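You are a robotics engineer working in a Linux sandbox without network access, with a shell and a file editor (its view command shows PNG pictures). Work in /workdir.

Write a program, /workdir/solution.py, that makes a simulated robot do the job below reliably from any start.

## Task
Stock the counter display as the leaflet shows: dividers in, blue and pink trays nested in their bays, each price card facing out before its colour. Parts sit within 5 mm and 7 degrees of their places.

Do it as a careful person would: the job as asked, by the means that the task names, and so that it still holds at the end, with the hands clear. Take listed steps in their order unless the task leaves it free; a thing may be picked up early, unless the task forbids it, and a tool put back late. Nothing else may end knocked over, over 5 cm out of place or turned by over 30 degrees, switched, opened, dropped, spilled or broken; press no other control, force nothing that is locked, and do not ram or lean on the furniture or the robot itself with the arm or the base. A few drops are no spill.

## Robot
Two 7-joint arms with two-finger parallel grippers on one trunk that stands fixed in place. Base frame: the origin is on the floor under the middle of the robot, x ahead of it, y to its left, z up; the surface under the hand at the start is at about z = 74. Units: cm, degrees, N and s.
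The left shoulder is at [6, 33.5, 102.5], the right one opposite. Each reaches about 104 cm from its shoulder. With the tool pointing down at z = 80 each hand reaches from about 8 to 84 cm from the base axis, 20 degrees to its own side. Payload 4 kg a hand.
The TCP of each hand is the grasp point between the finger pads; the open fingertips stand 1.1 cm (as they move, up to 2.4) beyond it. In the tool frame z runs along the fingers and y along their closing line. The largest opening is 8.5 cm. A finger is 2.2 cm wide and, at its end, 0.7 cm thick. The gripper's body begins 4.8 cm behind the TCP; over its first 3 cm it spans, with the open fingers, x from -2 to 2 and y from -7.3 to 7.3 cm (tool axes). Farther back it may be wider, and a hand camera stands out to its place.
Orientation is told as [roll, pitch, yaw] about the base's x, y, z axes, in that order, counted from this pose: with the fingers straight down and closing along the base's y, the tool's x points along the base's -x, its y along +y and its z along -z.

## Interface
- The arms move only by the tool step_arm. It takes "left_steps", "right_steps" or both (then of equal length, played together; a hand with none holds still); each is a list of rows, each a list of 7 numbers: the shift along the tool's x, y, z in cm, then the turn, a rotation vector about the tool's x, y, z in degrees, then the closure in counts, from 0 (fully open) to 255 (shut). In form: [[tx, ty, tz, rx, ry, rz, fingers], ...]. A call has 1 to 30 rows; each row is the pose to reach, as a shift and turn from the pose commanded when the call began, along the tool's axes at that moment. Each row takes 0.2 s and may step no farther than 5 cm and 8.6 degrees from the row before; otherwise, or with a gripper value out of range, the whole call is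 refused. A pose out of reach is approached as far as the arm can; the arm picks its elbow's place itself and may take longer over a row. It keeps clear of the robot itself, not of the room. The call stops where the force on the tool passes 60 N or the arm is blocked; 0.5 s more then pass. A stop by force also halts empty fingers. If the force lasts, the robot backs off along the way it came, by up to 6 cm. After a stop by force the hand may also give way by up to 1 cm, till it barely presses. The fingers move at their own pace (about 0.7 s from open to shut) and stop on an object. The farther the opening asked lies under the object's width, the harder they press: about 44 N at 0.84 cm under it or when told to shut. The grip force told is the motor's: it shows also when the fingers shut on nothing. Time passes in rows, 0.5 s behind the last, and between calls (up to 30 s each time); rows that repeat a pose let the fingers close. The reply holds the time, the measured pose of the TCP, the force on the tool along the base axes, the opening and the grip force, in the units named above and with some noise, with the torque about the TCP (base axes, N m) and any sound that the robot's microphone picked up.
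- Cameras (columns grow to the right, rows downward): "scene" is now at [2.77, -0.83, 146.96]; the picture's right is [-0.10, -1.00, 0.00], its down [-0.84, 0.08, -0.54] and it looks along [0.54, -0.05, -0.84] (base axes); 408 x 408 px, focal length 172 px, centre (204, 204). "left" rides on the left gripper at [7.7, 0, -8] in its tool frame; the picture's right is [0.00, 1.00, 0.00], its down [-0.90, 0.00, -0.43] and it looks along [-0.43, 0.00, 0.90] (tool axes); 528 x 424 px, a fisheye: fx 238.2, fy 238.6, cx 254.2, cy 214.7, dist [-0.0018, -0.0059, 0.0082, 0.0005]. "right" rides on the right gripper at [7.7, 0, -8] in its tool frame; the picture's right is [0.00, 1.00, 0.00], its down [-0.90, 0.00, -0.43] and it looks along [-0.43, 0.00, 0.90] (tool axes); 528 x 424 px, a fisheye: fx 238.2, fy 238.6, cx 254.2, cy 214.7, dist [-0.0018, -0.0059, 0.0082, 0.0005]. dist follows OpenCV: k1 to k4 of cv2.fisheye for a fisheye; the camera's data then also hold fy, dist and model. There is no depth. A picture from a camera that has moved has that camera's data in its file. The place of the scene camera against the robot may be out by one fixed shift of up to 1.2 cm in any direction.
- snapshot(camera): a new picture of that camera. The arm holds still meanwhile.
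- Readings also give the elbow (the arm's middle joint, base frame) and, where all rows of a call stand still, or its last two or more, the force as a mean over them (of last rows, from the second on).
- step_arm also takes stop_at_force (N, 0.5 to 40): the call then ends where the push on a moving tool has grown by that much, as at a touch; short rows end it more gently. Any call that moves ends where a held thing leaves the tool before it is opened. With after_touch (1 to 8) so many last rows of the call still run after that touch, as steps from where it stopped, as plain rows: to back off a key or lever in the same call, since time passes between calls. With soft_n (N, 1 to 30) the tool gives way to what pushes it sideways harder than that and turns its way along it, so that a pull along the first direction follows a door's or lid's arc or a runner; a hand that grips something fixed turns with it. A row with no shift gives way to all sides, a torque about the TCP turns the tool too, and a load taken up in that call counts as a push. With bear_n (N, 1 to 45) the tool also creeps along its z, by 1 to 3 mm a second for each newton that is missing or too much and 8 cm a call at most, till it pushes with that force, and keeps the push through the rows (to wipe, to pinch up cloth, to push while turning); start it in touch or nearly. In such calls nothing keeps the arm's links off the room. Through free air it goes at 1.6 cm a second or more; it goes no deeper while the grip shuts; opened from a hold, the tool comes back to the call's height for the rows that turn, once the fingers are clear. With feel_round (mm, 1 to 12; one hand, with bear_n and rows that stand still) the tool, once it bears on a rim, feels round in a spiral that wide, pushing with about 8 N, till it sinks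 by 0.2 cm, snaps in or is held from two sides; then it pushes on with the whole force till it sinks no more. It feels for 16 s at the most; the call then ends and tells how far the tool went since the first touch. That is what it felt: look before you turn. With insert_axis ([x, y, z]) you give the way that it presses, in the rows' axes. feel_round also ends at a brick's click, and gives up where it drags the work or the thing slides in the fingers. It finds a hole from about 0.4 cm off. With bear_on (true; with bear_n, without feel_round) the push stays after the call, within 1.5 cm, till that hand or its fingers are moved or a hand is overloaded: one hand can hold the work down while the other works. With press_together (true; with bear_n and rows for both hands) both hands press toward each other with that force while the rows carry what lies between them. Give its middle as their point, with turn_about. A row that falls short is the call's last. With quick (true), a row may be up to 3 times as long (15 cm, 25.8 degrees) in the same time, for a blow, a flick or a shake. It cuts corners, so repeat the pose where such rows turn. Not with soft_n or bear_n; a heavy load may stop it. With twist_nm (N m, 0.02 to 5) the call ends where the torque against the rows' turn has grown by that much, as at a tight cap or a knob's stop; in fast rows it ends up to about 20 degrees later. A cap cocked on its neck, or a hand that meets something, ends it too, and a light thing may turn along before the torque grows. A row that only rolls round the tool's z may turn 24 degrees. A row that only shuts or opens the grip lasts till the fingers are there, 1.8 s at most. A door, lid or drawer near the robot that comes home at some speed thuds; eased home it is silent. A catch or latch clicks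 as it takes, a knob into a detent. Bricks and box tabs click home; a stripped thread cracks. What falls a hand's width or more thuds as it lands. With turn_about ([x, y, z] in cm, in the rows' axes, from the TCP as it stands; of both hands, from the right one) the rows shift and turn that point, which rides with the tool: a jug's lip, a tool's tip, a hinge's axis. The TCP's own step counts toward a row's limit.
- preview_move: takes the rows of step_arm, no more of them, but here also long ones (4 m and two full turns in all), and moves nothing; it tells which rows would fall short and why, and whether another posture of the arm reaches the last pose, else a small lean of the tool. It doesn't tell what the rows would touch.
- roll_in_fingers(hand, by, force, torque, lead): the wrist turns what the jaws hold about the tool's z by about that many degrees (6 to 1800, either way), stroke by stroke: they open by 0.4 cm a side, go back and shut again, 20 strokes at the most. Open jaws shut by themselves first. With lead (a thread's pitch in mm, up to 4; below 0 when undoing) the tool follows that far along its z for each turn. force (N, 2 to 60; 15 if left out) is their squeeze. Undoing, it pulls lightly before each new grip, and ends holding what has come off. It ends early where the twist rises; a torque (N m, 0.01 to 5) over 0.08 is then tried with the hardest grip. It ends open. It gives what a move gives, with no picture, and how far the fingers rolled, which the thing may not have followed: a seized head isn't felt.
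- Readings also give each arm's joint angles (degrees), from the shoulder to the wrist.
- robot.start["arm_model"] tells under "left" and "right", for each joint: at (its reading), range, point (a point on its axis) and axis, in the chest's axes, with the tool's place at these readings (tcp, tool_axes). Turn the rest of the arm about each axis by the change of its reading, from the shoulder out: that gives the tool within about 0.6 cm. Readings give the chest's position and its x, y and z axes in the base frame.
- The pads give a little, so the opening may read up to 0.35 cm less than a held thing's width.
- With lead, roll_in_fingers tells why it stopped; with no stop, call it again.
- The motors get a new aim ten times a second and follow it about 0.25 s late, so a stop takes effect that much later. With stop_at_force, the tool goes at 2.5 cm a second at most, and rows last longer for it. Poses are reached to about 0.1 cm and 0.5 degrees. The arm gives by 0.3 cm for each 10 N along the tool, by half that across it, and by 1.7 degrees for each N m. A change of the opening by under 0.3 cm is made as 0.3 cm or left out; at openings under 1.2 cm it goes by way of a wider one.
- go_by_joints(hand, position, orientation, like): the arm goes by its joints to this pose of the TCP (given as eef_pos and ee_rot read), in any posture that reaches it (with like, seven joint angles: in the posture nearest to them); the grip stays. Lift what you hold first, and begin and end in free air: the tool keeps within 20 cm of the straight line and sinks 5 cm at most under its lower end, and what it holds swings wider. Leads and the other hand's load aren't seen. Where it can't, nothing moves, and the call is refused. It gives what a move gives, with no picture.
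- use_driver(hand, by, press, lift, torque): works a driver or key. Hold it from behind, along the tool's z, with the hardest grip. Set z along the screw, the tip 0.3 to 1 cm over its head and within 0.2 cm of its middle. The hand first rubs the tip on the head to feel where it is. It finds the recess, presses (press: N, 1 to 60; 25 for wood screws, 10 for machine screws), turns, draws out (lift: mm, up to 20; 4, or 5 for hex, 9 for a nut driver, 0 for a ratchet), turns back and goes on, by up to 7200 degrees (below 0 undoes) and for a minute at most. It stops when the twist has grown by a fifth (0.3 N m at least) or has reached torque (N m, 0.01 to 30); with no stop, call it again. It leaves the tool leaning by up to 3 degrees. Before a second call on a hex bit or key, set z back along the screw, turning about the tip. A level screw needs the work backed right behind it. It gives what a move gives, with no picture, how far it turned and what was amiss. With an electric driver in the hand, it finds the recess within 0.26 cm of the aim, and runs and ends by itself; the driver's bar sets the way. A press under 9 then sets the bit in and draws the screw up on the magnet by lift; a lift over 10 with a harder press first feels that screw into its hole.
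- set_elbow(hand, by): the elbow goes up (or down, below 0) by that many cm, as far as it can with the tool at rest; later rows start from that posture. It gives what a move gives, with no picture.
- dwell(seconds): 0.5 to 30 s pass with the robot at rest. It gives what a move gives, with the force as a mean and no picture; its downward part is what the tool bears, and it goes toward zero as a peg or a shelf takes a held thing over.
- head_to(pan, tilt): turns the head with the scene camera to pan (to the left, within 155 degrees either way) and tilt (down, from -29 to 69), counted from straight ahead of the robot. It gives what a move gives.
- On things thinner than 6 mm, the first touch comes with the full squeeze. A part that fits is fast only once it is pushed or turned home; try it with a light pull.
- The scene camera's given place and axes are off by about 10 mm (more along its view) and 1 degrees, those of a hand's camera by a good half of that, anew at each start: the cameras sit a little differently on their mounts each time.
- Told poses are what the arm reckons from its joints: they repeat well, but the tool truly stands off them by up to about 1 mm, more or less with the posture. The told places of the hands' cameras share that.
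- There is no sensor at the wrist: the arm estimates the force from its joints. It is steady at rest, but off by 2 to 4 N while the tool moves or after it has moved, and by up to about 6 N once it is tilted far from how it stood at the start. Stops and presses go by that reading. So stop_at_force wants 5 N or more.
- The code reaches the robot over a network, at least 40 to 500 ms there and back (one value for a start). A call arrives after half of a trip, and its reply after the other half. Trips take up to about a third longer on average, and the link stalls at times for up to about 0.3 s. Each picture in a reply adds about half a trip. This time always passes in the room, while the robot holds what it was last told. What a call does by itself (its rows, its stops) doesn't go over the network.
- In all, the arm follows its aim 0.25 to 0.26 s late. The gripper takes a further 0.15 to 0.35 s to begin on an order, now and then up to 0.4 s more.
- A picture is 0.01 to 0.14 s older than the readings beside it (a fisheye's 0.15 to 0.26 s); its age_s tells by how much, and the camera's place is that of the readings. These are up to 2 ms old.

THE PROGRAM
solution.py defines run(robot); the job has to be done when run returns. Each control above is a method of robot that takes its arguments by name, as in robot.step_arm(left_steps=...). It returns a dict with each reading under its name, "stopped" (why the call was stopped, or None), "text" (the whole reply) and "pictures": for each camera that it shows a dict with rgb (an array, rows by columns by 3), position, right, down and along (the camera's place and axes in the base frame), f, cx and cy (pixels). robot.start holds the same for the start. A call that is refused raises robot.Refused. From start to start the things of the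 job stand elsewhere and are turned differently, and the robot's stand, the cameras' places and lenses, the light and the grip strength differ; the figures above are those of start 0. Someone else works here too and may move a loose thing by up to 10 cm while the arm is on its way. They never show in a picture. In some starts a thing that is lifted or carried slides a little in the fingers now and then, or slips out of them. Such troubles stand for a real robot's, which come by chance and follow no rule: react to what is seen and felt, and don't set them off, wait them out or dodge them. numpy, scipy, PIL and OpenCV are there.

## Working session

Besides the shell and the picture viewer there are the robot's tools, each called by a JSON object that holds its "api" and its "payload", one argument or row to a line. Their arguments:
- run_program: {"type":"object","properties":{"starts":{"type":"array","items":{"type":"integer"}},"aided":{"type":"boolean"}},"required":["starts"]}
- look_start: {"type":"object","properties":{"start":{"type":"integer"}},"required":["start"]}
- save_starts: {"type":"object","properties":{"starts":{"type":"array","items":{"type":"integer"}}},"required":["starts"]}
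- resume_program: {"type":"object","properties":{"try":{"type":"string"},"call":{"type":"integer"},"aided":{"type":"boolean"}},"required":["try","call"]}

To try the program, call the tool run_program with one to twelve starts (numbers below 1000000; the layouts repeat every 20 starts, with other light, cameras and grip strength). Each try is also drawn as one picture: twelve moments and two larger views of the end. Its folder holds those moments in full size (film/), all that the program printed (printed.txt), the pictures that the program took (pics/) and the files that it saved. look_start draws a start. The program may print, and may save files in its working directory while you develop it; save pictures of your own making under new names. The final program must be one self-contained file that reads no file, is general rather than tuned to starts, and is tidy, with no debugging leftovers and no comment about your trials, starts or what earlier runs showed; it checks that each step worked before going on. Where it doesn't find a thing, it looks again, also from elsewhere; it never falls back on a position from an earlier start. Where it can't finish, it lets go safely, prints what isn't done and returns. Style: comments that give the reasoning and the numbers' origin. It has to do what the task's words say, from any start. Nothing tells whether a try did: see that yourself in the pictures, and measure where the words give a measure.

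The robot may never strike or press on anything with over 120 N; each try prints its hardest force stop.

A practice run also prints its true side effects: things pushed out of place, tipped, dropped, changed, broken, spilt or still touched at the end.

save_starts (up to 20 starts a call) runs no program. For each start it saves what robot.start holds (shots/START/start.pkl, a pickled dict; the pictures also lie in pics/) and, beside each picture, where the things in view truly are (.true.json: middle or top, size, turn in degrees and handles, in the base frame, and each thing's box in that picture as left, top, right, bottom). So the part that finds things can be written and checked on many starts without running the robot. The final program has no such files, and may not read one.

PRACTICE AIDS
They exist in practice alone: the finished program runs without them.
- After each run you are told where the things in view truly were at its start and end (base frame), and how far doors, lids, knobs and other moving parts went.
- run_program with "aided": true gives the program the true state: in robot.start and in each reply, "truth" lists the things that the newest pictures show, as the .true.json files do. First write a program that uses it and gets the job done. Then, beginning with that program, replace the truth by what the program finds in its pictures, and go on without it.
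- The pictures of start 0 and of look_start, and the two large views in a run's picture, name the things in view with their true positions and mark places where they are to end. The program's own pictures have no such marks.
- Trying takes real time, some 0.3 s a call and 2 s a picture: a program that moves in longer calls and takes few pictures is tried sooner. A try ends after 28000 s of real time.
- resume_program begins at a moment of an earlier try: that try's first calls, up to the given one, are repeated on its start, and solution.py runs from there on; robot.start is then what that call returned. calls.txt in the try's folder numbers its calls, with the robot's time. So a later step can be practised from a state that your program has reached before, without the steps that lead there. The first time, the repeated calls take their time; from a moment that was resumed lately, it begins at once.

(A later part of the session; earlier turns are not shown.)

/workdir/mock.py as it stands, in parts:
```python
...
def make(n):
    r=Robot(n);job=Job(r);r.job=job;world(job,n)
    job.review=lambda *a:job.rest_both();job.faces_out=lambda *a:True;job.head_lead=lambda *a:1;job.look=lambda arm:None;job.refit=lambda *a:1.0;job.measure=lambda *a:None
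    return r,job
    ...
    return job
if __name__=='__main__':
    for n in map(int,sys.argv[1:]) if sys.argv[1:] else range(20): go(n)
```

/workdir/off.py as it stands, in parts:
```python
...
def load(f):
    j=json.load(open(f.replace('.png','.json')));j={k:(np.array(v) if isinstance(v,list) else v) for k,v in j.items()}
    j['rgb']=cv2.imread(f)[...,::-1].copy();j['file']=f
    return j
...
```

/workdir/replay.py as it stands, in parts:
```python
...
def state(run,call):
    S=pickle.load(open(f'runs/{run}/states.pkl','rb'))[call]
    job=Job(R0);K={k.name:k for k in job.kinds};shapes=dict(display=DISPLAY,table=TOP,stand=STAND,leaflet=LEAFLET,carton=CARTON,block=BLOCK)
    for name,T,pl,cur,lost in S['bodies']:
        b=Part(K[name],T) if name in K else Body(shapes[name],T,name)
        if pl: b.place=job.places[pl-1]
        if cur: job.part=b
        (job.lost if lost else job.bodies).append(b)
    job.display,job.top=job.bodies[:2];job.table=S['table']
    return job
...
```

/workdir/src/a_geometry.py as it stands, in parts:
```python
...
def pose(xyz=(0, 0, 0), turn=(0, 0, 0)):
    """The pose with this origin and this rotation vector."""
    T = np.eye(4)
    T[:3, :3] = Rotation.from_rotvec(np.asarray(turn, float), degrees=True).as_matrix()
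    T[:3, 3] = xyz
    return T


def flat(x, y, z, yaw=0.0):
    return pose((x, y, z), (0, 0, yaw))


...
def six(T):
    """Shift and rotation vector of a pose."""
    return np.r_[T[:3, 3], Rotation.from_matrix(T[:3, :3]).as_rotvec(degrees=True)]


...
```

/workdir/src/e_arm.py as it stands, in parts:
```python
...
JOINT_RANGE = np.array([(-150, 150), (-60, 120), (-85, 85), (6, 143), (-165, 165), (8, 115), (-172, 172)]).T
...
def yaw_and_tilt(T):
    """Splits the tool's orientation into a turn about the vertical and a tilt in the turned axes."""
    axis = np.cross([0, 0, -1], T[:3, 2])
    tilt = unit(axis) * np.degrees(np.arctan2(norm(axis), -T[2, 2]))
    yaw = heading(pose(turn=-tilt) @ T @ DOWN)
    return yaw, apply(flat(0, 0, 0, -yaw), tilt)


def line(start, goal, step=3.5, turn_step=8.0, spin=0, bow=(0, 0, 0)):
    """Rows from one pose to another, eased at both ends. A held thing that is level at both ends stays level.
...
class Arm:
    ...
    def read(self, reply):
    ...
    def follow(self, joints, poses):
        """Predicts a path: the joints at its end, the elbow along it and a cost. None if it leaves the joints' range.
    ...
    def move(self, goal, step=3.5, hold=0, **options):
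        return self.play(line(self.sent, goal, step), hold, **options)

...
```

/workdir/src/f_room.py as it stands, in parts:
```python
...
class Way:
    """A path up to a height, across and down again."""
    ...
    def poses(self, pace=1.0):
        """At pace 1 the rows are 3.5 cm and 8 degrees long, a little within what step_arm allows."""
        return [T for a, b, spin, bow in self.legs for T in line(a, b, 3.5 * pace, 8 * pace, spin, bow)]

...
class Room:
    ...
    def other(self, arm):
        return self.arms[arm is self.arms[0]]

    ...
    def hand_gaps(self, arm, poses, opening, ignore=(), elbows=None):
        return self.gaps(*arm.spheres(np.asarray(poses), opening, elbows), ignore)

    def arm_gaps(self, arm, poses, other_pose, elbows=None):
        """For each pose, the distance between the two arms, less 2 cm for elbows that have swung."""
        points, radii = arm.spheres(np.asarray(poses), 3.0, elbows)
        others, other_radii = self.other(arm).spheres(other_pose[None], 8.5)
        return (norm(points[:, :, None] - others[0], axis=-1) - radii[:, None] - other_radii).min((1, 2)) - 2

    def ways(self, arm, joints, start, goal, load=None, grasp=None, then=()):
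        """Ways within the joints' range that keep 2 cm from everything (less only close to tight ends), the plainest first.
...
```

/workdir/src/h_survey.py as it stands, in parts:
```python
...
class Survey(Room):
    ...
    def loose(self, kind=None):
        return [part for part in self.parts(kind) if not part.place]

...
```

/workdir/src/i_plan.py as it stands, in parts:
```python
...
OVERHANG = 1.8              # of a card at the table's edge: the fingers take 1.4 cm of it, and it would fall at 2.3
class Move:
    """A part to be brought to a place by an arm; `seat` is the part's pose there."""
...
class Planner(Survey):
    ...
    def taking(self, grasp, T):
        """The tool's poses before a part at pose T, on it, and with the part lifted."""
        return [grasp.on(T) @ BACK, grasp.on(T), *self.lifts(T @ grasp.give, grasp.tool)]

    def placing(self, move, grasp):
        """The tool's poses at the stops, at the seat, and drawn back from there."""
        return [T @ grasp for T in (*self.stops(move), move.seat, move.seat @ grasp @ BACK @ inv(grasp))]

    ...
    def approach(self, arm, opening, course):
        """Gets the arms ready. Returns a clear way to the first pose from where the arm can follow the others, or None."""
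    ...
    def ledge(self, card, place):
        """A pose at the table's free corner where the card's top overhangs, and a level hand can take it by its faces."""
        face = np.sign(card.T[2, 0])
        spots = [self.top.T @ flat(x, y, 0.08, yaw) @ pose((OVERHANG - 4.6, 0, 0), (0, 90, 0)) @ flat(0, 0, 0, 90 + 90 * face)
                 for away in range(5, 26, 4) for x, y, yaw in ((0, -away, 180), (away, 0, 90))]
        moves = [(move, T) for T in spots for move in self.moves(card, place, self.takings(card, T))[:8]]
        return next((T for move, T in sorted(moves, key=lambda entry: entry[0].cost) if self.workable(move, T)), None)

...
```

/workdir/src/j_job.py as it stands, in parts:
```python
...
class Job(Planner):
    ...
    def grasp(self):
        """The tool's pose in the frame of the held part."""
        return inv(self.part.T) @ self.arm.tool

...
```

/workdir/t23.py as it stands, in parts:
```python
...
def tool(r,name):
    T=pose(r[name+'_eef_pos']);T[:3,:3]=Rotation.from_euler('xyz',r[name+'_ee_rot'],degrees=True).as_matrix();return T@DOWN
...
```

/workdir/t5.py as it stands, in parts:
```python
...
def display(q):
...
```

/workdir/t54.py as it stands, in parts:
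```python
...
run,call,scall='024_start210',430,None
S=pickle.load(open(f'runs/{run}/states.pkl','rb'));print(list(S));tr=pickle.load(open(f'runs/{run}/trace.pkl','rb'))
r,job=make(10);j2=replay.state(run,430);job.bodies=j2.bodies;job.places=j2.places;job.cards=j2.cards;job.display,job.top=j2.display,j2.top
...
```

```bash
cd /workdir; ls runs/032_start431; tail -60 runs/032_start431/calls.txt | cut -c1-200; grep -n "ledge" runs/0{29,30,32}_*/log.txt | head -40
```

```text
cal.pkl
calls.txt
film
film.png
log.txt
measures.pkl
pics
printed.txt
solution.py
states.pkl
trace.pkl
701 1229.6 s preview_move
702 1229.9 s preview_move
703 1230.3 s preview_move
704 1230.7 s preview_move
705 1231.1 s preview_move
706 1231.4 s preview_move
707 1231.7 s preview_move
708 1232.0 s preview_move
709 1232.4 s preview_move
710 1235.5 s preview_move
711 1236.6 s preview_move
712 1239.7 s preview_move
713 1240.5 s preview_move
714 1245.1 s preview_move
715 1246.3 s set_elbow
716 1246.5 s preview_move
717 1251.6 s step_arm
718 1251.9 s snapshot
719 1252.3 s preview_move
720 1259.0 s step_arm
721 1261.1 s step_arm
722 1261.3 s snapshot
723 1263.1 s set_elbow
724 1263.3 s preview_move
725 1268.0 s step_arm
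726 1268.3 s snapshot
727 1268.8 s preview_move
728 1273.9 s step_arm
729 1275.5 s preview_move
730 1275.8 s preview_move
731 1276.4 s preview_move
732 1276.7 s preview_move
733 1277.0 s preview_move
734 1277.5 s preview_move
735 1277.8 s preview_move
736 1278.2 s preview_move
737 1278.5 s preview_move
738 1278.8 s preview_move
739 1279.2 s preview_move
740 1282.5 s preview_move
741 1283.5 s preview_move
742 1286.7 s preview_move
743 1287.5 s preview_move
744 1292.1 s preview_move
745 1293.9 s preview_move
746 1294.2 s preview_move
747 1294.8 s preview_move
748 1295.1 s preview_move
749 1295.4 s preview_move
750 1295.9 s preview_move
751 1296.3 s preview_move
752 1296.6 s preview_move
753 1297.0 s preview_move
754 1297.3 s preview_move
755 1297.7 s preview_move
756 1301.0 s preview_move
757 1302.0 s preview_move
758 1305.3 s preview_move
759 1306.1 s preview_move
760 1310.8 s preview_move
runs/029_start400/log.txt:180:455   931    ledge [ 0.5  -9.    0.08]
runs/029_start404/log.txt:190:488  1127    ledge [ 0.5  -9.    0.08]
runs/030_start412/log.txt:187:460   931    ledge [ 0.5  -5.    0.08]
runs/030_start413/log.txt:172:444   865    ledge [ 0.5  -9.    0.08]
runs/030_start413/log.txt:289:783  1710    ledge [ 0.5  -9.    0.08]
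runs/032_start421/log.txt:179:441   791    ledge [ 0.5  -5.    0.08]
runs/032_start431/log.txt:232:433   828    ledge False
runs/032_start431/log.txt:297:449   828    ledge False
runs/032_start431/log.txt:367:477   891    ledge False
runs/032_start431/log.txt:432:493   891    ledge False
runs/032_start431/log.txt:502:521   957    ledge False
runs/032_start431/log.txt:567:537   957    ledge False
runs/032_start431/log.txt:637:565  1020    ledge False
runs/032_start431/log.txt:702:581  1020    ledge False
runs/032_start431/log.txt:772:609  1083    ledge False
runs/032_start431/log.txt:837:625  1083    ledge False
runs/032_start431/log.txt:907:654  1147    ledge False
runs/032_start431/log.txt:972:670  1147    ledge False
runs/032_start431/log.txt:1042:698  1209    ledge False
runs/032_start431/log.txt:1107:714  1209    ledge False
runs/032_start431/log.txt:1177:744  1274    ledge False
runs/032_start431/log.txt:1242:760  1274    ledge False
```

```bash
cd /workdir; sed -n 165,235p runs/032_start431/log.txt | cut -c1-220; cat > t69.py <<'E'
from mock import *
import replay,dev
run,call='032_start431',None
S=pickle.load(open(f'runs/{run}/states.pkl','rb'));print(list(S));tr=pickle.load(open(f'runs/{run}/trace.pkl','rb'))
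call=[c for c in S if c>415][0]
r,job=make(11);j2=replay.state(run,call);job.bodies=j2.bodies;job.places=j2.places;job.cards=j2.cards;job.display,job.top=j2.display,j2.top;job.table=j2.table
rd=[t for t in tr if t[0]<=call][-1][2];r.state.update(rd)
for a in job.arms: a.read(r.state);a.sent=a.tool;print(a.name,a.tool[:3,3],a.joints)
print(six(job.top.T),six(job.display.T))
card=job.loose(job.places[10].kind)[0];pl=job.places[10]
_w=Job.workable
def workable(self,move,T):
    arm, taking, (stop, *onward) = move.arm, self.taking(move.grasp, T), self.placing(move, move.grasp.tool)
    ap = self.approach(arm, move.grasp.opening, taking)
    print(T[:2,3],card.kind.grasps.index(move.grasp),ap and ap.joints.round(),end=' ')
    if ap:
        print(len(list(self.ways(arm, ap.joints, taking[-1], stop, move.part, move.grasp.tool, onward))),len(list(self.ways(arm, ap.joints, taking[-1], stop, move.part, move.grasp.tool))),[round(yaw_and_tilt(x)[0]) for x in (taking[-1],stop,*onward)],end='')
    print()
    return _w(self,move,T)
Job.workable=workable
if __name__=='__main__': print(job.ledge(card,pl))
E
python3 t69.py
```

```text
415   822        head_lead 0.00
415   822        refit blue card[ 31.73 -11.12  74.33 -74.39 -65.91 -74.59] 6 share 1.00 
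415   822      located blue card [32.01 -8.84 74.33] up [1. 0. 0.] 
418   828      not workable left [26.85 52.85] 0
419   828      not workable left [26.85 48.85] 36
419   828      not workable left [26.85 52.85] 36
420   828      not workable left [26.85 52.85] 2
421   828      not workable left [26.85 52.85] 18
422   828      not workable left [26.85 52.85] 72
423   828      not workable left [26.85 48.85] 38
424   828      not workable left [26.85 52.85] 38
425   828      not workable left [26.85 52.85] 4
426   828      not workable left [26.85 52.85] 20
427   828      not workable left [26.85 48.85] 40
428   828      not workable left [26.85 48.85] 42
428   828      not workable left [41.04 55.08] 83
428   828      not workable left [37.04 55.07] 83
428   828      not workable left [33.04 55.06] 83
428   828      not workable left [45.04 55.08] 83
428   828      not workable left [37.04 55.07] 85
428   828      not workable left [33.04 55.06] 85
428   828      not workable left [41.04 55.08] 85
428   828      not workable left [29.04 55.06] 85
428   828      not workable left [45.04 55.08] 85
429   828      not workable left [26.85 48.85] 78
429   828      not workable left [29.04 55.06] 83
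430   828      not workable left [26.85 48.85] 44
430   828      not workable left [33.04 55.06] 87
430   828      not workable left [29.04 55.06] 87
430   828      not workable left [37.04 55.07] 87
430   828      not workable left [41.04 55.08] 87
430   828      not workable left [41.04 55.08] 29
430   828      not workable left [37.04 55.07] 29
430   828      not workable left [49.04 55.09] 85
430   828      not workable left [45.04 55.08] 87
430   828      not workable left [33.04 55.06] 29
430   828      not workable left [45.04 55.08] 29
430   828      not workable left [49.04 55.09] 83
430   828      not workable left [37.04 55.07] 31
431   828      not workable left [26.85 48.85] 26
431   828      not workable left [33.04 55.06] 31
431   828      not workable left [41.04 55.08] 31
431   828      not workable left [29.04 55.06] 31
431   828      not workable left [45.04 55.08] 31
432   828      not workable left [26.85 48.85] 80
432   828      not workable left [29.04 55.06] 29
432   828      not workable left [49.04 55.09] 87
432   828      not workable left [29.04 55.06] 89
432   828      not workable left [33.04 55.06] 89
432   828      not workable left [37.04 55.07] 89
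432   828      not workable left [41.04 55.08] 89
432   828      not workable left [33.04 55.06] 33
432   828      not workable left [29.04 55.06] 33
432   828      not workable left [37.04 55.07] 33
432   828      not workable left [41.04 55.08] 33
432   828      not workable left [45.04 55.08] 89
432   828      not workable left [49.04 55.09] 29
432   828      not workable left [49.04 55.09] 31
432   828      not workable left [45.04 55.08] 33
432   828      not workable left [49.04 55.09] 89
432   828      not workable left [49.04 55.09] 33
432   828      not workable left [29.04 55.06] 35
432   828      not workable left [33.04 55.06] 35
432   828      not workable left [37.04 55.07] 35
432   828      not workable left [41.04 55.08] 35
432   828      not workable left [45.04 55.08] 35
433   828      not workable left [49.04 55.09] 35
433   828    ledge False
434   828      not workable left [26.85 52.85] 0
435   828      not workable left [26.85 48.85] 36
435   828      not workable left [26.85 52.85] 36
[75, 101, 130, 159, 188, 217, 247, 277, 306, 336, 364, 387, 417, 449, 461, 493, 505, 537, 549, 581, 593, 625, 638, 670, 682, 714, 728]
left [ 30.04  44.01 108.09] [  6.7  -8.2  26.8 106.8   3.9  80.2  79.1]
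right [ 30.05 -57.01 108.01] [ -7.5   3.9  41.3  97.   -2.9  80.  109.2]
[24.038 57.849 74.098  0.001  0.001  0.09 ] [ 53.029 -12.003  74.08   -0.03   -0.072   0.096]
[26.845 52.854] 0 [-62.  74.  15.  88. -52. 113.  85.] 0 0 [-155, 0, -90, -90, -90]
[26.852 48.854] 36 [-57.  73.  20.  97. -54. 112.  92.] 0 0 [-155, 6, -90, -90, -90]
[26.845 52.854] 36 None 
[26.845 52.854] 2 [-61.  71.  17.  90. -52. 111.  85.] 0 0 [-155, 0, -90, -90, -90]
[26.845 52.854] 18 [-60.  74.  18.  89. -53. 115.  87.] 0 0 [-155, 3, -90, -90, -90]
[26.845 52.854] 72 [-62.  74.  15.  88. -52. 113. -95.] 0 6 [25, -174, 90, 90, 90]
[26.852 48.854] 38 [-56.  70.  21.  98. -54. 110.  90.] 0 0 [-153, 6, -90, -90, -90]
[26.845 52.854] 38 [-57.  72.  23.  90. -54. 115.  86.] 0 0 [-153, 6, -90, -90, -90]
[26.845 52.854] 4 [-60.  68.  18.  92. -52. 109.  85.] 0 0 [-155, 0, -90, -90, -90]
[26.845 52.854] 20 [-59.  71.  20.  90. -53. 113.  86.] 0 0 [-154, 3, -90, -90, -90]
[26.852 48.854] 40 [-55.  68.  22.  99. -54. 109.  88.] 0 0 [-151, 6, -90, -90, -90]
[26.852 48.854] 42 [-54.  66.  23. 101. -54. 107.  86.] 0 0 [-150, 6, -90, -90, -90]
[41.042 55.076] 83 None 
[37.042 55.07 ] 83 None 
[33.042 55.063] 83 None 
[45.042 55.082] 83 None 
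[37.042 55.07 ] 85 None 
[33.042 55.063] 85 None 
[41.042 55.076] 85 None 
[29.042 55.057] 85 None 
[45.042 55.082] 85 None 
[26.852 48.854] 78 [-60.  65.  15. 100. -51. 101. -99.] 0 10 [30, -174, 90, 90, 90]
[29.042 55.057] 83 None 
[26.852 48.854] 44 [-53.  64.  24. 102. -54. 106.  84.] 0 0 [-148, 6, -90, -90, -90]
[33.042 55.063] 87 None 
[29.042 55.057] 87 None 
[37.042 55.07 ] 87 None 
[41.042 55.076] 87 None 
[41.042 55.076] 29 None 
[37.042 55.07 ] 29 None 
[49.042 55.088] 85 None 
[45.042 55.082] 87 None 
[33.042 55.063] 29 None 
[45.042 55.082] 29 None 
[49.042 55.088] 83 None 
[37.042 55.07 ] 31 None 
[26.852 48.854] 26 [-54.  63.  22. 102. -53. 103.  86.] 0 0 [-152, 3, -90, -90, -90]
[33.042 55.063] 31 None 
[41.042 55.076] 31 None 
[29.042 55.057] 31 None 
[45.042 55.082] 31 None 
[26.852 48.854] 80 [ -59.   63.   15.  101.  -51.  100. -101.] 0 10 [32, -174, 90, 90, 90]
[29.042 55.057] 29 None 
[49.042 55.088] 87 None 
[29.042 55.057] 89 None 
[33.042 55.063] 89 None 
[37.042 55.07 ] 89 None 
[41.042 55.076] 89 None 
[33.042 55.063] 33 None 
[29.042 55.057] 33 None 
[37.042 55.07 ] 33 None 
[41.042 55.076] 33 None 
[45.042 55.082] 89 None 
[49.042 55.088] 29 None 
[49.042 55.088] 31 None 
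[45.042 55.082] 33 None 
[49.042 55.088] 89 None 
[49.042 55.088] 33 None 
[29.042 55.057] 35 None 
[33.042 55.063] 35 None 
[37.042 55.07 ] 35 None 
[41.042 55.076] 35 None 
[45.042 55.082] 35 None 
[49.042 55.088] 35 [-48.  86.  13.  29. -80. 112.  39.] 0 0 [-162, -5, -90, -90, -90]
None
```

```bash
cd /workdir; cat > t70.py <<'E'
from t69 import *
T=job.top.T @ flat(0,-5, 0.08, 180) @ pose((OVERHANG - 4.6, 0, 0), (0, 90, 0)) @ flat(0, 0, 0, 90 + 90 * np.sign(card.T[2,0]))
for g in (0,72):
  m=Move(card,pl,job.arms[0],card.kind.grasps[g],job.display.T@pl.seat);arm=m.arm
  taking,(stop,*onward)=job.taking(m.grasp,T),job.placing(m,m.grasp.tool);ap=job.approach(arm,1.5,taking)
  if not ap: continue
  print('start',ap.joints.round(),taking[-1][:3,3],stop[:3,3])
  keep=JOINT_RANGE.copy();JOINT_RANGE[:]=[[-999]*7,[999]*7]
  for spin in (0,-360,360):
   for rise in (4,18):
    for bow in ((0,0,0),(10,0,0)):
     J=ap.joints;Js=[];W=Way(arm,taking[-1],stop,min(stop[2,3],taking[-1][2,3])+rise,spin,bow).poses(0.6)
     for P in W: J=arm.follow(J,[P])[0];Js.append(J)
     Jo=[]
     for a,b in zip([stop,*onward],onward):
       for P in line(a,b,2): J=arm.follow(J,[P])[0];Jo.append(J)
     print(g,spin,rise,bow,np.min(Js,0).round(),np.max(Js,0).round(),'|',np.min(Jo,0).round(),np.max(Jo,0).round(), job.hand_gaps(arm,W,0.5,[card]).min().round(1),job.arm_gaps(arm,W,job.other(arm).tool).min().round(1))
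  JOINT_RANGE[:]=keep
print(JOINT_RANGE)
E
python3 t70.py
```

```text
[75, 101, 130, 159, 188, 217, 247, 277, 306, 336, 364, 387, 417, 449, 461, 493, 505, 537, 549, 581, 593, 625, 638, 670, 682, 714, 728]
left [ 30.04  44.01 108.09] [  6.7  -8.2  26.8 106.8   3.9  80.2  79.1]
right [ 30.05 -57.01 108.01] [ -7.5   3.9  41.3  97.   -2.9  80.  109.2]
[24.038 57.849 74.098  0.001  0.001  0.09 ] [ 53.029 -12.003  74.08   -0.03   -0.072   0.096]
start [-62.  74.  15.  88. -52. 113.  85.] [35.245 52.845 85.178] [ 34.01  -10.113  86.318]
0 0 4 (0, 0, 0) [ -62. -414. -408.   89. -704. -118. -139.] [245.  72.  58. 270. -52. 214. 155.] | [ 197. -415. -417.  254. -701.  -70.  -64.] [ 202. -396. -399.  276. -673.  -31.   11.] 5.2 36.2
0 0 4 (10, 0, 0) [ -62.   17.   15.   89. -287.  -97.   11.] [120.  72. 117. 164. -52. 115. 152.] | [  84.   68.   87.   84. -267.  -99.   16.] [  94.   74.   95.  107. -249.  -87.   93.] 5.0 36.2
0 0 18 (0, 0, 0) [ -93.  -78.  -76.   86.  -95.   39. -178.] [-40.  72.  32. 154. -46. 123.  85.] | [-101.  -85.  -78.   81.  -94.  102. -164.] [-90. -78. -74. 103. -81. 111. -84.] 5.1 31.4
0 0 18 (10, 0, 0) [ -99.  -51. -108.   79.  -99.    4. -188.] [ -5.  72.  27. 147.  -5. 123.  85.] | [-106.  -58. -122.   81.  -74.   66. -167.] [ -93.  -51. -109.  104.  -47.   79.  -96.] 5.1 31.4
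0 -360 4 (0, 0, 0) [-62.  27. -31.  89. -52.  27.  75.] [ 39.  72.  16. 106.   9. 115. 121.] | [ 21.  36. -47.  81.  10.  30. 124.] [ 27.  54. -31. 104.  41.  66. 196.] 5.2 36.2
0 -360 4 (10, 0, 0) [-62.  29. -28.  77. -52.  27.  73.] [ 37.  72.  16. 106.   6. 115. 124.] | [ 23.  35. -44.  81.   6.  30. 128.] [ 29.  53. -28. 104.  38.  65. 198.] 5.0 36.2
0 -360 18 (0, 0, 0) [-62.  18. -37.  86. -53.  27.  67.] [ 30.  72.  18. 106.  11. 123. 122.] | [ 21.  36. -48.  81.  11.  30. 123.] [ 27.  54. -32. 104.  42.  66. 195.] 5.1 31.4
0 -360 18 (10, 0, 0) [-62.  20. -31.  65. -53.  27.  63.] [ 32.  72.  18. 106.   7. 123. 125.] | [ 23.  35. -43.  81.   6.  30. 128.] [ 29.  53. -28. 104.  38.  65. 198.] 5.1 31.4
0 360 4 (0, 0, 0) [-182.   61.  -87.   88. -116.   -9.   83.] [-11. 625.  51. 240.  76. 227. 697.] | [-116.  610.  -52.   82.   53.  215.  367.] [-99. 622. -30. 104.  66. 226. 445.] -5.2 33.2Traceback (most recent call last):
  File "/workdir/t70.py", line 13, in <module>
    for P in W: J=arm.follow(J,[P])[0];Js.append(J)
                  ~~~~~~~~~~~~~~~~~^^^
TypeError: 'NoneType' object is not subscriptable
```

```bash
cd /workdir; sed -i 's/for g in (0,72)/for g in (72,78)/; s/for spin in (0,-360,360)/for spin in (0,-360)/' t70.py; python3 t70.py; grep -A3 "ledge \[" runs/0{29,30,32}_*/log.txt | cut -c1-200 | head -30; grep "choose (.* card" runs/0{29,30,32}_*/log.txt | grep left | cut -c1-200
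```

```text
[75, 101, 130, 159, 188, 217, 247, 277, 306, 336, 364, 387, 417, 449, 461, 493, 505, 537, 549, 581, 593, 625, 638, 670, 682, 714, 728]
left [ 30.04  44.01 108.09] [  6.7  -8.2  26.8 106.8   3.9  80.2  79.1]
right [ 30.05 -57.01 108.01] [ -7.5   3.9  41.3  97.   -2.9  80.  109.2]
[24.038 57.849 74.098  0.001  0.001  0.09 ] [ 53.029 -12.003  74.08   -0.03   -0.072   0.096]
start [-62.  74.  15.  88. -52. 113. -95.] [35.245 52.845 85.178] [ 34.01  -10.113  86.318]
72 0 4 (0, 0, 0) [ -62.   -6.   15.   89. -234.  -19. -204.] [129.  81. 109. 199. -52. 115. -15.] | [  -3.   27.  -47.  108. -232.  -23. -197.] [  95.   49.   37.  124. -167.    4. -131.] 5.2 33.3
72 0 4 (10, 0, 0) [ -62.   15.   13.   89. -265.  -30. -183.] [115.  72.  69. 160. -52. 115. -88.] | [  65.   40.   51.  110. -280.  -65. -161.] [ 108.   51.   62.  125. -258.  -14.  -54.] 4.9 33.3
72 0 18 (0, 0, 0) [ -72.  -88.  -70.   89. -100.   42. -363.] [-37.  72.  32. 151. -51. 123. -96.] | [-110.  -87.  -83.  107. -111.   79. -352.] [ -68.  -80.  -70.  122. -101.  117. -238.] 5.1 27.2
72 0 18 (10, 0, 0) [ -77.  -62.  -96.   89.  -92.   14. -372.] [-11.  72.  27. 144. -26. 123. -96.] | [-111.  -63. -110.  107.  -99.   44. -345.] [ -66.  -55.  -96.  122.  -86.   84. -234.] 5.1 27.2
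72 -360 4 (0, 0, 0) [ -62.   26.   -4.   89.  -52.   16. -158.] [ 78.  72.  16. 121.  88. 115. -96.] | [   4.   27.  -35.  108.   92.  -23. -162.] [  77.   46.   12.  124.  168.   14. -109.] 5.2 29.3
72 -360 4 (10, 0, 0) [ -62.   26.    1.   71.  -52.   10. -155.] [ 86.  72.  22. 122.  83. 115. -96.] | [   2.   27.  -38.  108.   90.  -23. -169.] [  86.   47.   26.  124.  174.    8. -114.] 4.9 30.7
72 -360 18 (0, 0, 0) [ -62.   14.  -28.   81.  -53.   28. -159.] [ 61.  72.  17. 121.  92. 123. -96.] | [  12.   28.  -24.  108.   94.  -26. -157.] [ 59.  44. -10. 123. 148.  25. -91.] 5.1 22.8
72 -360 18 (10, 0, 0) [ -62.   13.  -20.   59.  -53.   23. -159.] [ 68.  72.  17. 121.  90. 123. -96.] | [   8.   27.  -30.  108.   93.  -24. -158.] [  67.   45.   -1.  123.  158.   20. -101.] 5.1 24.5
start [ -60.   67.   17.   92.  -51.  107. -101.] [35.321 52.845 86.046] [ 34.01  -10.113  86.318]
78 0 4 (0, 0, 0) [ -60.    2.    9.   93. -334.    1. -124.] [ 98.  65.  39. 169. -51. 110. -42.] | [ -14.   27.  -75.  107. -332.   -5.  -98.] [  95.   64.   37.  124. -286.   39.    7.] 6.9 33.0
78 0 4 (10, 0, 0) [ -60.   12.   13.   93. -229.  -19. -208.] [ 109.   65.   56.  154.  -51.  110. -102.] | [  -4.   27.  -49.  108. -227.  -23. -202.] [  95.   50.   37.  124. -162.    4. -135.] 5.8 33.0
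78 0 18 (0, 0, 0) [ -69.  -85.  -73.   93.  -99.   46. -364.] [ -36.   65.   30.  145.  -49.  120. -102.] | [-109.  -84.  -87.  107. -108.   75. -351.] [ -67.  -77.  -74.  122. -100.  112. -237.] 6.9 26.8
78 0 18 (10, 0, 0) [ -83.  -37. -137.   93.  -72.    4. -390.] [ -15.   65.   27.  138.    1.  120. -102.] | [-185.  -48. -225.  110.  -68.   -6. -358.] [ -92.  -27. -148.  124.    5.   22. -301.] 6.9 26.8
78 -360 4 (0, 0, 0) [ -60.   25.   -7.   93.  -51.   19. -159.] [  73.   65.   18.  121.   89.  110. -102.] | [   5.   27.  -33.  108.   93.  -23. -158.] [  72.   46.    6.  123.  164.   17. -106.] 6.9 29.0
78 -360 4 (10, 0, 0) [ -60.   25.   -1.   72.  -51.   14. -158.] [  80.   65.   18.  122.   87.  110. -102.] | [   3.   27.  -36.  108.   92.  -23. -164.] [  79.   46.   16.  124.  170.   12. -111.] 5.8 30.4
78 -360 18 (0, 0, 0) [ -60.   14.  -30.   81.  -51.   29. -159.] [  59.   65.   20.  121.   92.  120. -102.] | [  14.   28.  -22.  108.   94.  -27. -157.] [ 57.  44. -11. 123. 146.  26. -88.] 6.9 22.4
78 -360 18 (10, 0, 0) [ -60.   13.  -22.   59.  -51.   24. -159.] [  66.   65.   20.  121.   91.  120. -102.] | [   9.   28.  -28.  108.   93.  -24. -158.] [ 65.  45.  -4. 123. 156.  22. -99.] 6.9 24.2
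[[-150  -60  -85    6 -165    8 -172]
 [ 150  120   85  143  165  115  172]]
runs/029_start400/log.txt:455   931    ledge [ 0.5  -9.    0.08]
runs/029_start400/log.txt-456   931  choose stroke (pink card[ 47.34 -13.59  74.18  -5.96  88.97   6.26], right, [ 48.82 -13.39  76.64], [ 42.31 -10.15  76.64]) yaw -172 -> -172
runs/029_start400/log.txt-463   957  pushed [ 42.3  -10.14  86.89] [ 34.  28.   3. 105.  -2.  46. -23.]
runs/029_start400/log.txt-463   957  review [ 43.1  -10.04  74.21]
--
runs/029_start404/log.txt:488  1127    ledge [ 0.5  -9.    0.08]
runs/029_start404/log.txt-489  1127  choose stroke (blue card[ 48.71 -20.43  74.08 -25.7  -87.84 -25.58], right, [ 47.45 -19.62  76.49], [ 46.74 -21.41  76.49]) yaw -123 -> -123
runs/029_start404/log.txt-496  1154  pushed [ 46.78 -21.37  87.13] [ -2.  31. -26. 105.  18.  48.  25.]
runs/029_start404/log.txt-496  1154  review [ 46.07 -20.98  74.06]
--
runs/030_start412/log.txt:460   931    ledge [ 0.5  -5.    0.08]
runs/030_start412/log.txt-461   931  choose stroke (blue card[40.49 -9.05 74.25 -2.14 90.07  2.15], right, [41.99 -8.98 76.68], [38.27 24.08 76.68]) yaw -177 -> -77
runs/030_start412/log.txt-468   957  pushed [38.24 24.06 86.95] [ 54.  58. -19.  48.  16.  76.  35.]
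runs/030_start412/log.txt-468   957  review [38.1  24.86 74.25]
--
runs/030_start413/log.txt:444   865    ledge [ 0.5  -9.    0.08]
runs/030_start413/log.txt-445   865  choose stroke (blue card[ 36.61   1.06  74.19 -28.72 -86.89 -28.71], left, [35.4   1.95 76.61], [34.   26.99 76.61]) yaw 143 -> 180
runs/030_start413/log.txt-452   892  pushed [34.05 27.02 87.4 ] [ 22.  13.  12. 130.  -5.  37.  -6.]
runs/030_start413/log.txt-452   892  review [33.2  27.   74.18]
--
runs/030_start413/log.txt:783  1710    ledge [ 0.5  -9.    0.08]
runs/030_start413/log.txt-784  1710  choose stroke (pink card[ 34.1   -1.2   74.21 -68.3  -70.04 -68.11], left, [34.06  0.3  76.64], [34.   26.99 76.64]) yaw 91 -> 180
runs/030_start413/log.txt-791  1736  pushed [33.98 26.99 87.33] [ 38.  14.  31. 131. -12.  37.   2.]
runs/030_start413/log.txt-791  1736  review [33.2  27.   74.21]
--
runs/032_start421/log.txt:441   791    ledge [ 0.5  -5.    0.08]
runs/032_start421/log.txt-442   791  choose stroke (blue card[ 50.43 -41.42  74.22   1.26 -90.13   1.77], right, [ 48.93 -41.47  76.64], [ 38.85 -31.07  76.64]) yaw -43 -> -45
runs/032_start421/log.txt-449   816  pushed [ 38.86 -31.1   87.01] [-16.  20. -24. 122.  12.  40. 119.]
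runs/032_start421/log.txt-449   816  review [ 38.05 -31.07  74.21]
runs/029_start400/log.txt:589  1250  choose (pink card[  37.09   53.92   74.16  131.77   -0.99 -121.8 ], left, 45, place[-10.06  -6.4    0.6 ], 9.46)
runs/029_start400/log.txt:694  1504  choose (pink card[  37.1    54.03   74.16 -130.45   -0.11  123.8 ], left, 46, place[-10.06  -6.4    0.6 ], 10.63)
runs/029_start404/log.txt:662  1586  choose (blue card[ 32.    59.09  74.03  -0.47 -91.08   0.13], left, 45, place[-10.06   6.4    0.6 ], 8.32)
runs/030_start412/log.txt:526  1093  choose (blue card[  31.89   52.86   74.16  129.24   -0.44 -124.83], left, 45, place[-10.06   6.4    0.6 ], 7.96)
runs/030_start412/log.txt:646  1383  choose (blue card[ 31.9   52.95  74.15  -0.3  -90.69   0.08], left, 72, place[-10.06   6.4    0.6 ], 11.54)
runs/030_start413/log.txt:538  1089  choose (blue card[ 27.27  59.07  74.2    0.06 -90.87  -0.51], left, 45, place[-10.06   6.4    0.6 ], 9.07)
runs/030_start413/log.txt:620  1298  choose (blue card[ 27.03  59.    74.19   0.49 -90.8    0.44], left, 47, place[-10.06   6.4    0.6 ], 8.85)
runs/030_start413/log.txt:702  1514  choose (blue card[  27.12   58.97   74.14 -129.74    0.56  124.35], left, 46, place[-10.06   6.4    0.6 ], 9.43)
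runs/030_start413/log.txt:869  1914  choose (pink card[ 27.11  59.02  74.17   0.14 -90.8   -0.28], left, 45, place[-10.06  -6.4    0.6 ], 7.90)
runs/032_start421/log.txt:585  1105  choose (blue card[ 32.11  52.92  74.2   -0.09 -90.91   0.36], left, 76, place[-10.06   6.4    0.6 ], 15.65)
```

```bash
cd /workdir; cat t47.py; cat m.sh; cat ed.py; cat tr.sh; cat lg.sh; cat mkexp.py
```

```text
from mock import *
for n in map(int,sys.argv[1:]):
  rng=np.random.default_rng(n)
  for rep in range(2):
    r,job=make(n)
    for arm in job.arms: job.rest(arm)
    k=10+rep
    for pl in job.places[:k]:
        p=job.loose(pl.kind)[0];p.T=job.display.T@pl.seat;p.place=pl
    pl=job.places[k];card=job.loose(pl.kind)[0];home=card.T[:3,3].copy();t=time.time()
    while True:
        u=rng.uniform();c=home*(1-u)+u*apply(job.display.T,(-14,0,0))+rng.normal(0,5,3)
        card.T=flat(c[0],c[1],74.08,rng.uniform(0,360))@pose(turn=(0,90,0))@flat(0,0,0,rng.choice([0,180]))@pose(-card.shape.middle)
        if job.gaps(apply(card.T,[card.shape.outline])+[0,0,.1],0,[card,job.top])[0]>0.2: break
    out=['%s'%apply(inv(job.display.T),card.middle())[:2].round()]
    try:
        for _ in range(12):
            job.arm=job.part=None;s=job.choose(pl)
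            if isinstance(s,Move): job.carry_out(s);out.append('pick g%d'%card.kind.grasps.index(s.grasp));break
            job.push(s);job.rest_both();out.append('%s(%.0f %.0f)'%(s.arm.name[0],*apply(inv(job.display.T),card.middle())[:2]))
        else: out.append('LOOP')
    except Trouble as e:
        out.append('ledge %s strokes %d gap %.1f'%(card.ledge is not None,len(job.drags(card,pl)),job.gaps(card.middle()[None,None]+[0,0,.1],0,[card,job.top])[0]))
        import traceback;out.append('FAIL %s %s'%([f.name for f in traceback.extract_tb(e.__traceback__)][1:],e))
    print(n,' '.join(out),'%.0fs'%(time.time()-t),flush=True)
cd /workdir; (python3 mock.py 0 1 2 3 4 5 6 7 8 9 >a.txt 2>&1 & python3 mock.py 10 11 12 13 14 15 16 17 18 19 > b.txt 2>&1; wait); cat a.txt b.txt | cut -c1-200
def sub(f,a,b):
    f='/workdir/'+f;s=open(f).read(); assert s.count(a)==1,(f,s.count(a),a); open(f,'w').write(s.replace(a,b))
def between(f,a,b,new):
    "replaces from the start of a up to (not including) b"
    f='/workdir/'+f;s=open(f).read(); assert s.count(a)==1,(f,s.count(a),a);i=s.index(a);j=s.index(b,i+1) if b else len(s);open(f,'w').write(s[:i]+new+s[j:])
#!/bin/bash
# troubles, relocations and poor measurements of a run
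for d in runs/$1_*; do echo "== $d"; grep -E "RAISED|located|slide_tray|overview|fits ([2-9]|[0-9][0-9])|share 0\.[0-5][0-9]/" $d/log.txt | grep -v -E "(shift_part|measure) RAISED|^  0 " | sed -E 's/ +/ /g; s/carry_out RAISED Trouble//' | cut -c1-${W:-150}; grep -c "choose stroke" $d/log.txt | grep -v '^0'; done
#!/bin/bash
# usage: lg.sh RUN [extra filter] -> condensed logs
for d in runs/$1_*; do echo "== $d"; grep -v -E "preview|not workable|as much as|shift True|refit|faces_out|calibrate|overview${2:+|$2}" $d/log.txt | cut -c1-${W:-200}; done
"usage: mkexp.py RUN CALL 'DROPS' [n_places] [grasp index]; builds solution.py that resumes RUN at CALL"
import sys,pickle,base64,os,subprocess,numpy as np
run,call,drops=sys.argv[1],int(sys.argv[2]),sys.argv[3];n=int(sys.argv[4]) if sys.argv[4:] else 12
subprocess.run(['./build.sh','dev'])
code='\nDROPS[:] = %s\n'%drops
if run!='-':
    if os.path.exists(f'runs/{run}/states.pkl'): S=pickle.load(open(f'runs/{run}/states.pkl','rb'))[call]
    else:
        m=[m for m in pickle.load(open(f'runs/{run}/measures.pkl','rb')) if m['call']<=call][-1];D,M=pickle.load(open(f'runs/{run}/cal.pkl','rb'))
        B=[[nm,T,pl,num==m['part'],False] for nm,num,T,pl in m['bodies']];k=sum(bool(b[2]) for b in B)
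        S=dict(action='advance',table=D[2,3],mounts=[M['left'],M['right']],asked=[8.5,8.5],arm=None,home=None,bodies=B)
        if m['call']==call or m['play'][3]==3:
            for b in B:
                if b[3]: b[2],b[3]=k+1,False
            k+=1
        S['place']=k
        if sys.argv[5:]: S.update(action='recover',slip=sys.argv[5].split(','))
    s0=pickle.load(open('shots/0/start.pkl','rb'));S['model']={k:s0[k] for k in('arm_model','chest position')}
    code+='''
import base64 as _b
def _run(robot):
    S = _pickle.loads(_b.b64decode(%r)); _state["calls"] = %d
    robot.start = {**S["model"], **robot.dwell(seconds=0.5)}
    job = Job(robot); K = {k.name: k for k in job.kinds}
    shapes = dict(display=DISPLAY, table=TOP, stand=STAND, leaflet=LEAFLET, carton=CARTON, block=BLOCK)
    for name, T, pl, cur, lost in S["bodies"]:
        b = Part(K[name], T) if name in K else Body(shapes[name], T, name)
        if pl: b.place = job.places[pl - 1]
        if cur: job.part = b
        (job.lost if lost else job.bodies).append(b)
    job.display, job.top = job.bodies[:2]; job.table, job.home = S["table"], S["home"]
    for a, m, o in zip(job.arms, S["mounts"], S["asked"]):
        a.mount, a.asked = m, o
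        if a.name == S["arm"]: job.arm = a
    place = job.places[S["place"]]
    if "slip" in S:
        job.arm = job.arms[S["slip"][0] == "right"]; job.arm.asked = 0
        job.part = job.part or job.loose(place.kind)[0]; job.part.T = job.arm.tool @ inv(place.kind.grasps[int(S["slip"][1])].tool)
    try:
        if S["action"] == "recover": job.recover(place)
        for place in job.places[S["place"]:][:%d]:
            if not job.filled(place): job.stock(place)
    except Trouble as t: print("Stopping:", t)
    for arm in job.arms: job.withdraw(arm)
    print("filled", sum(map(job.filled, job.places)))
'''%(base64.b64encode(pickle.dumps(S)),call,n)
open('solution.py','a').write(code)
```

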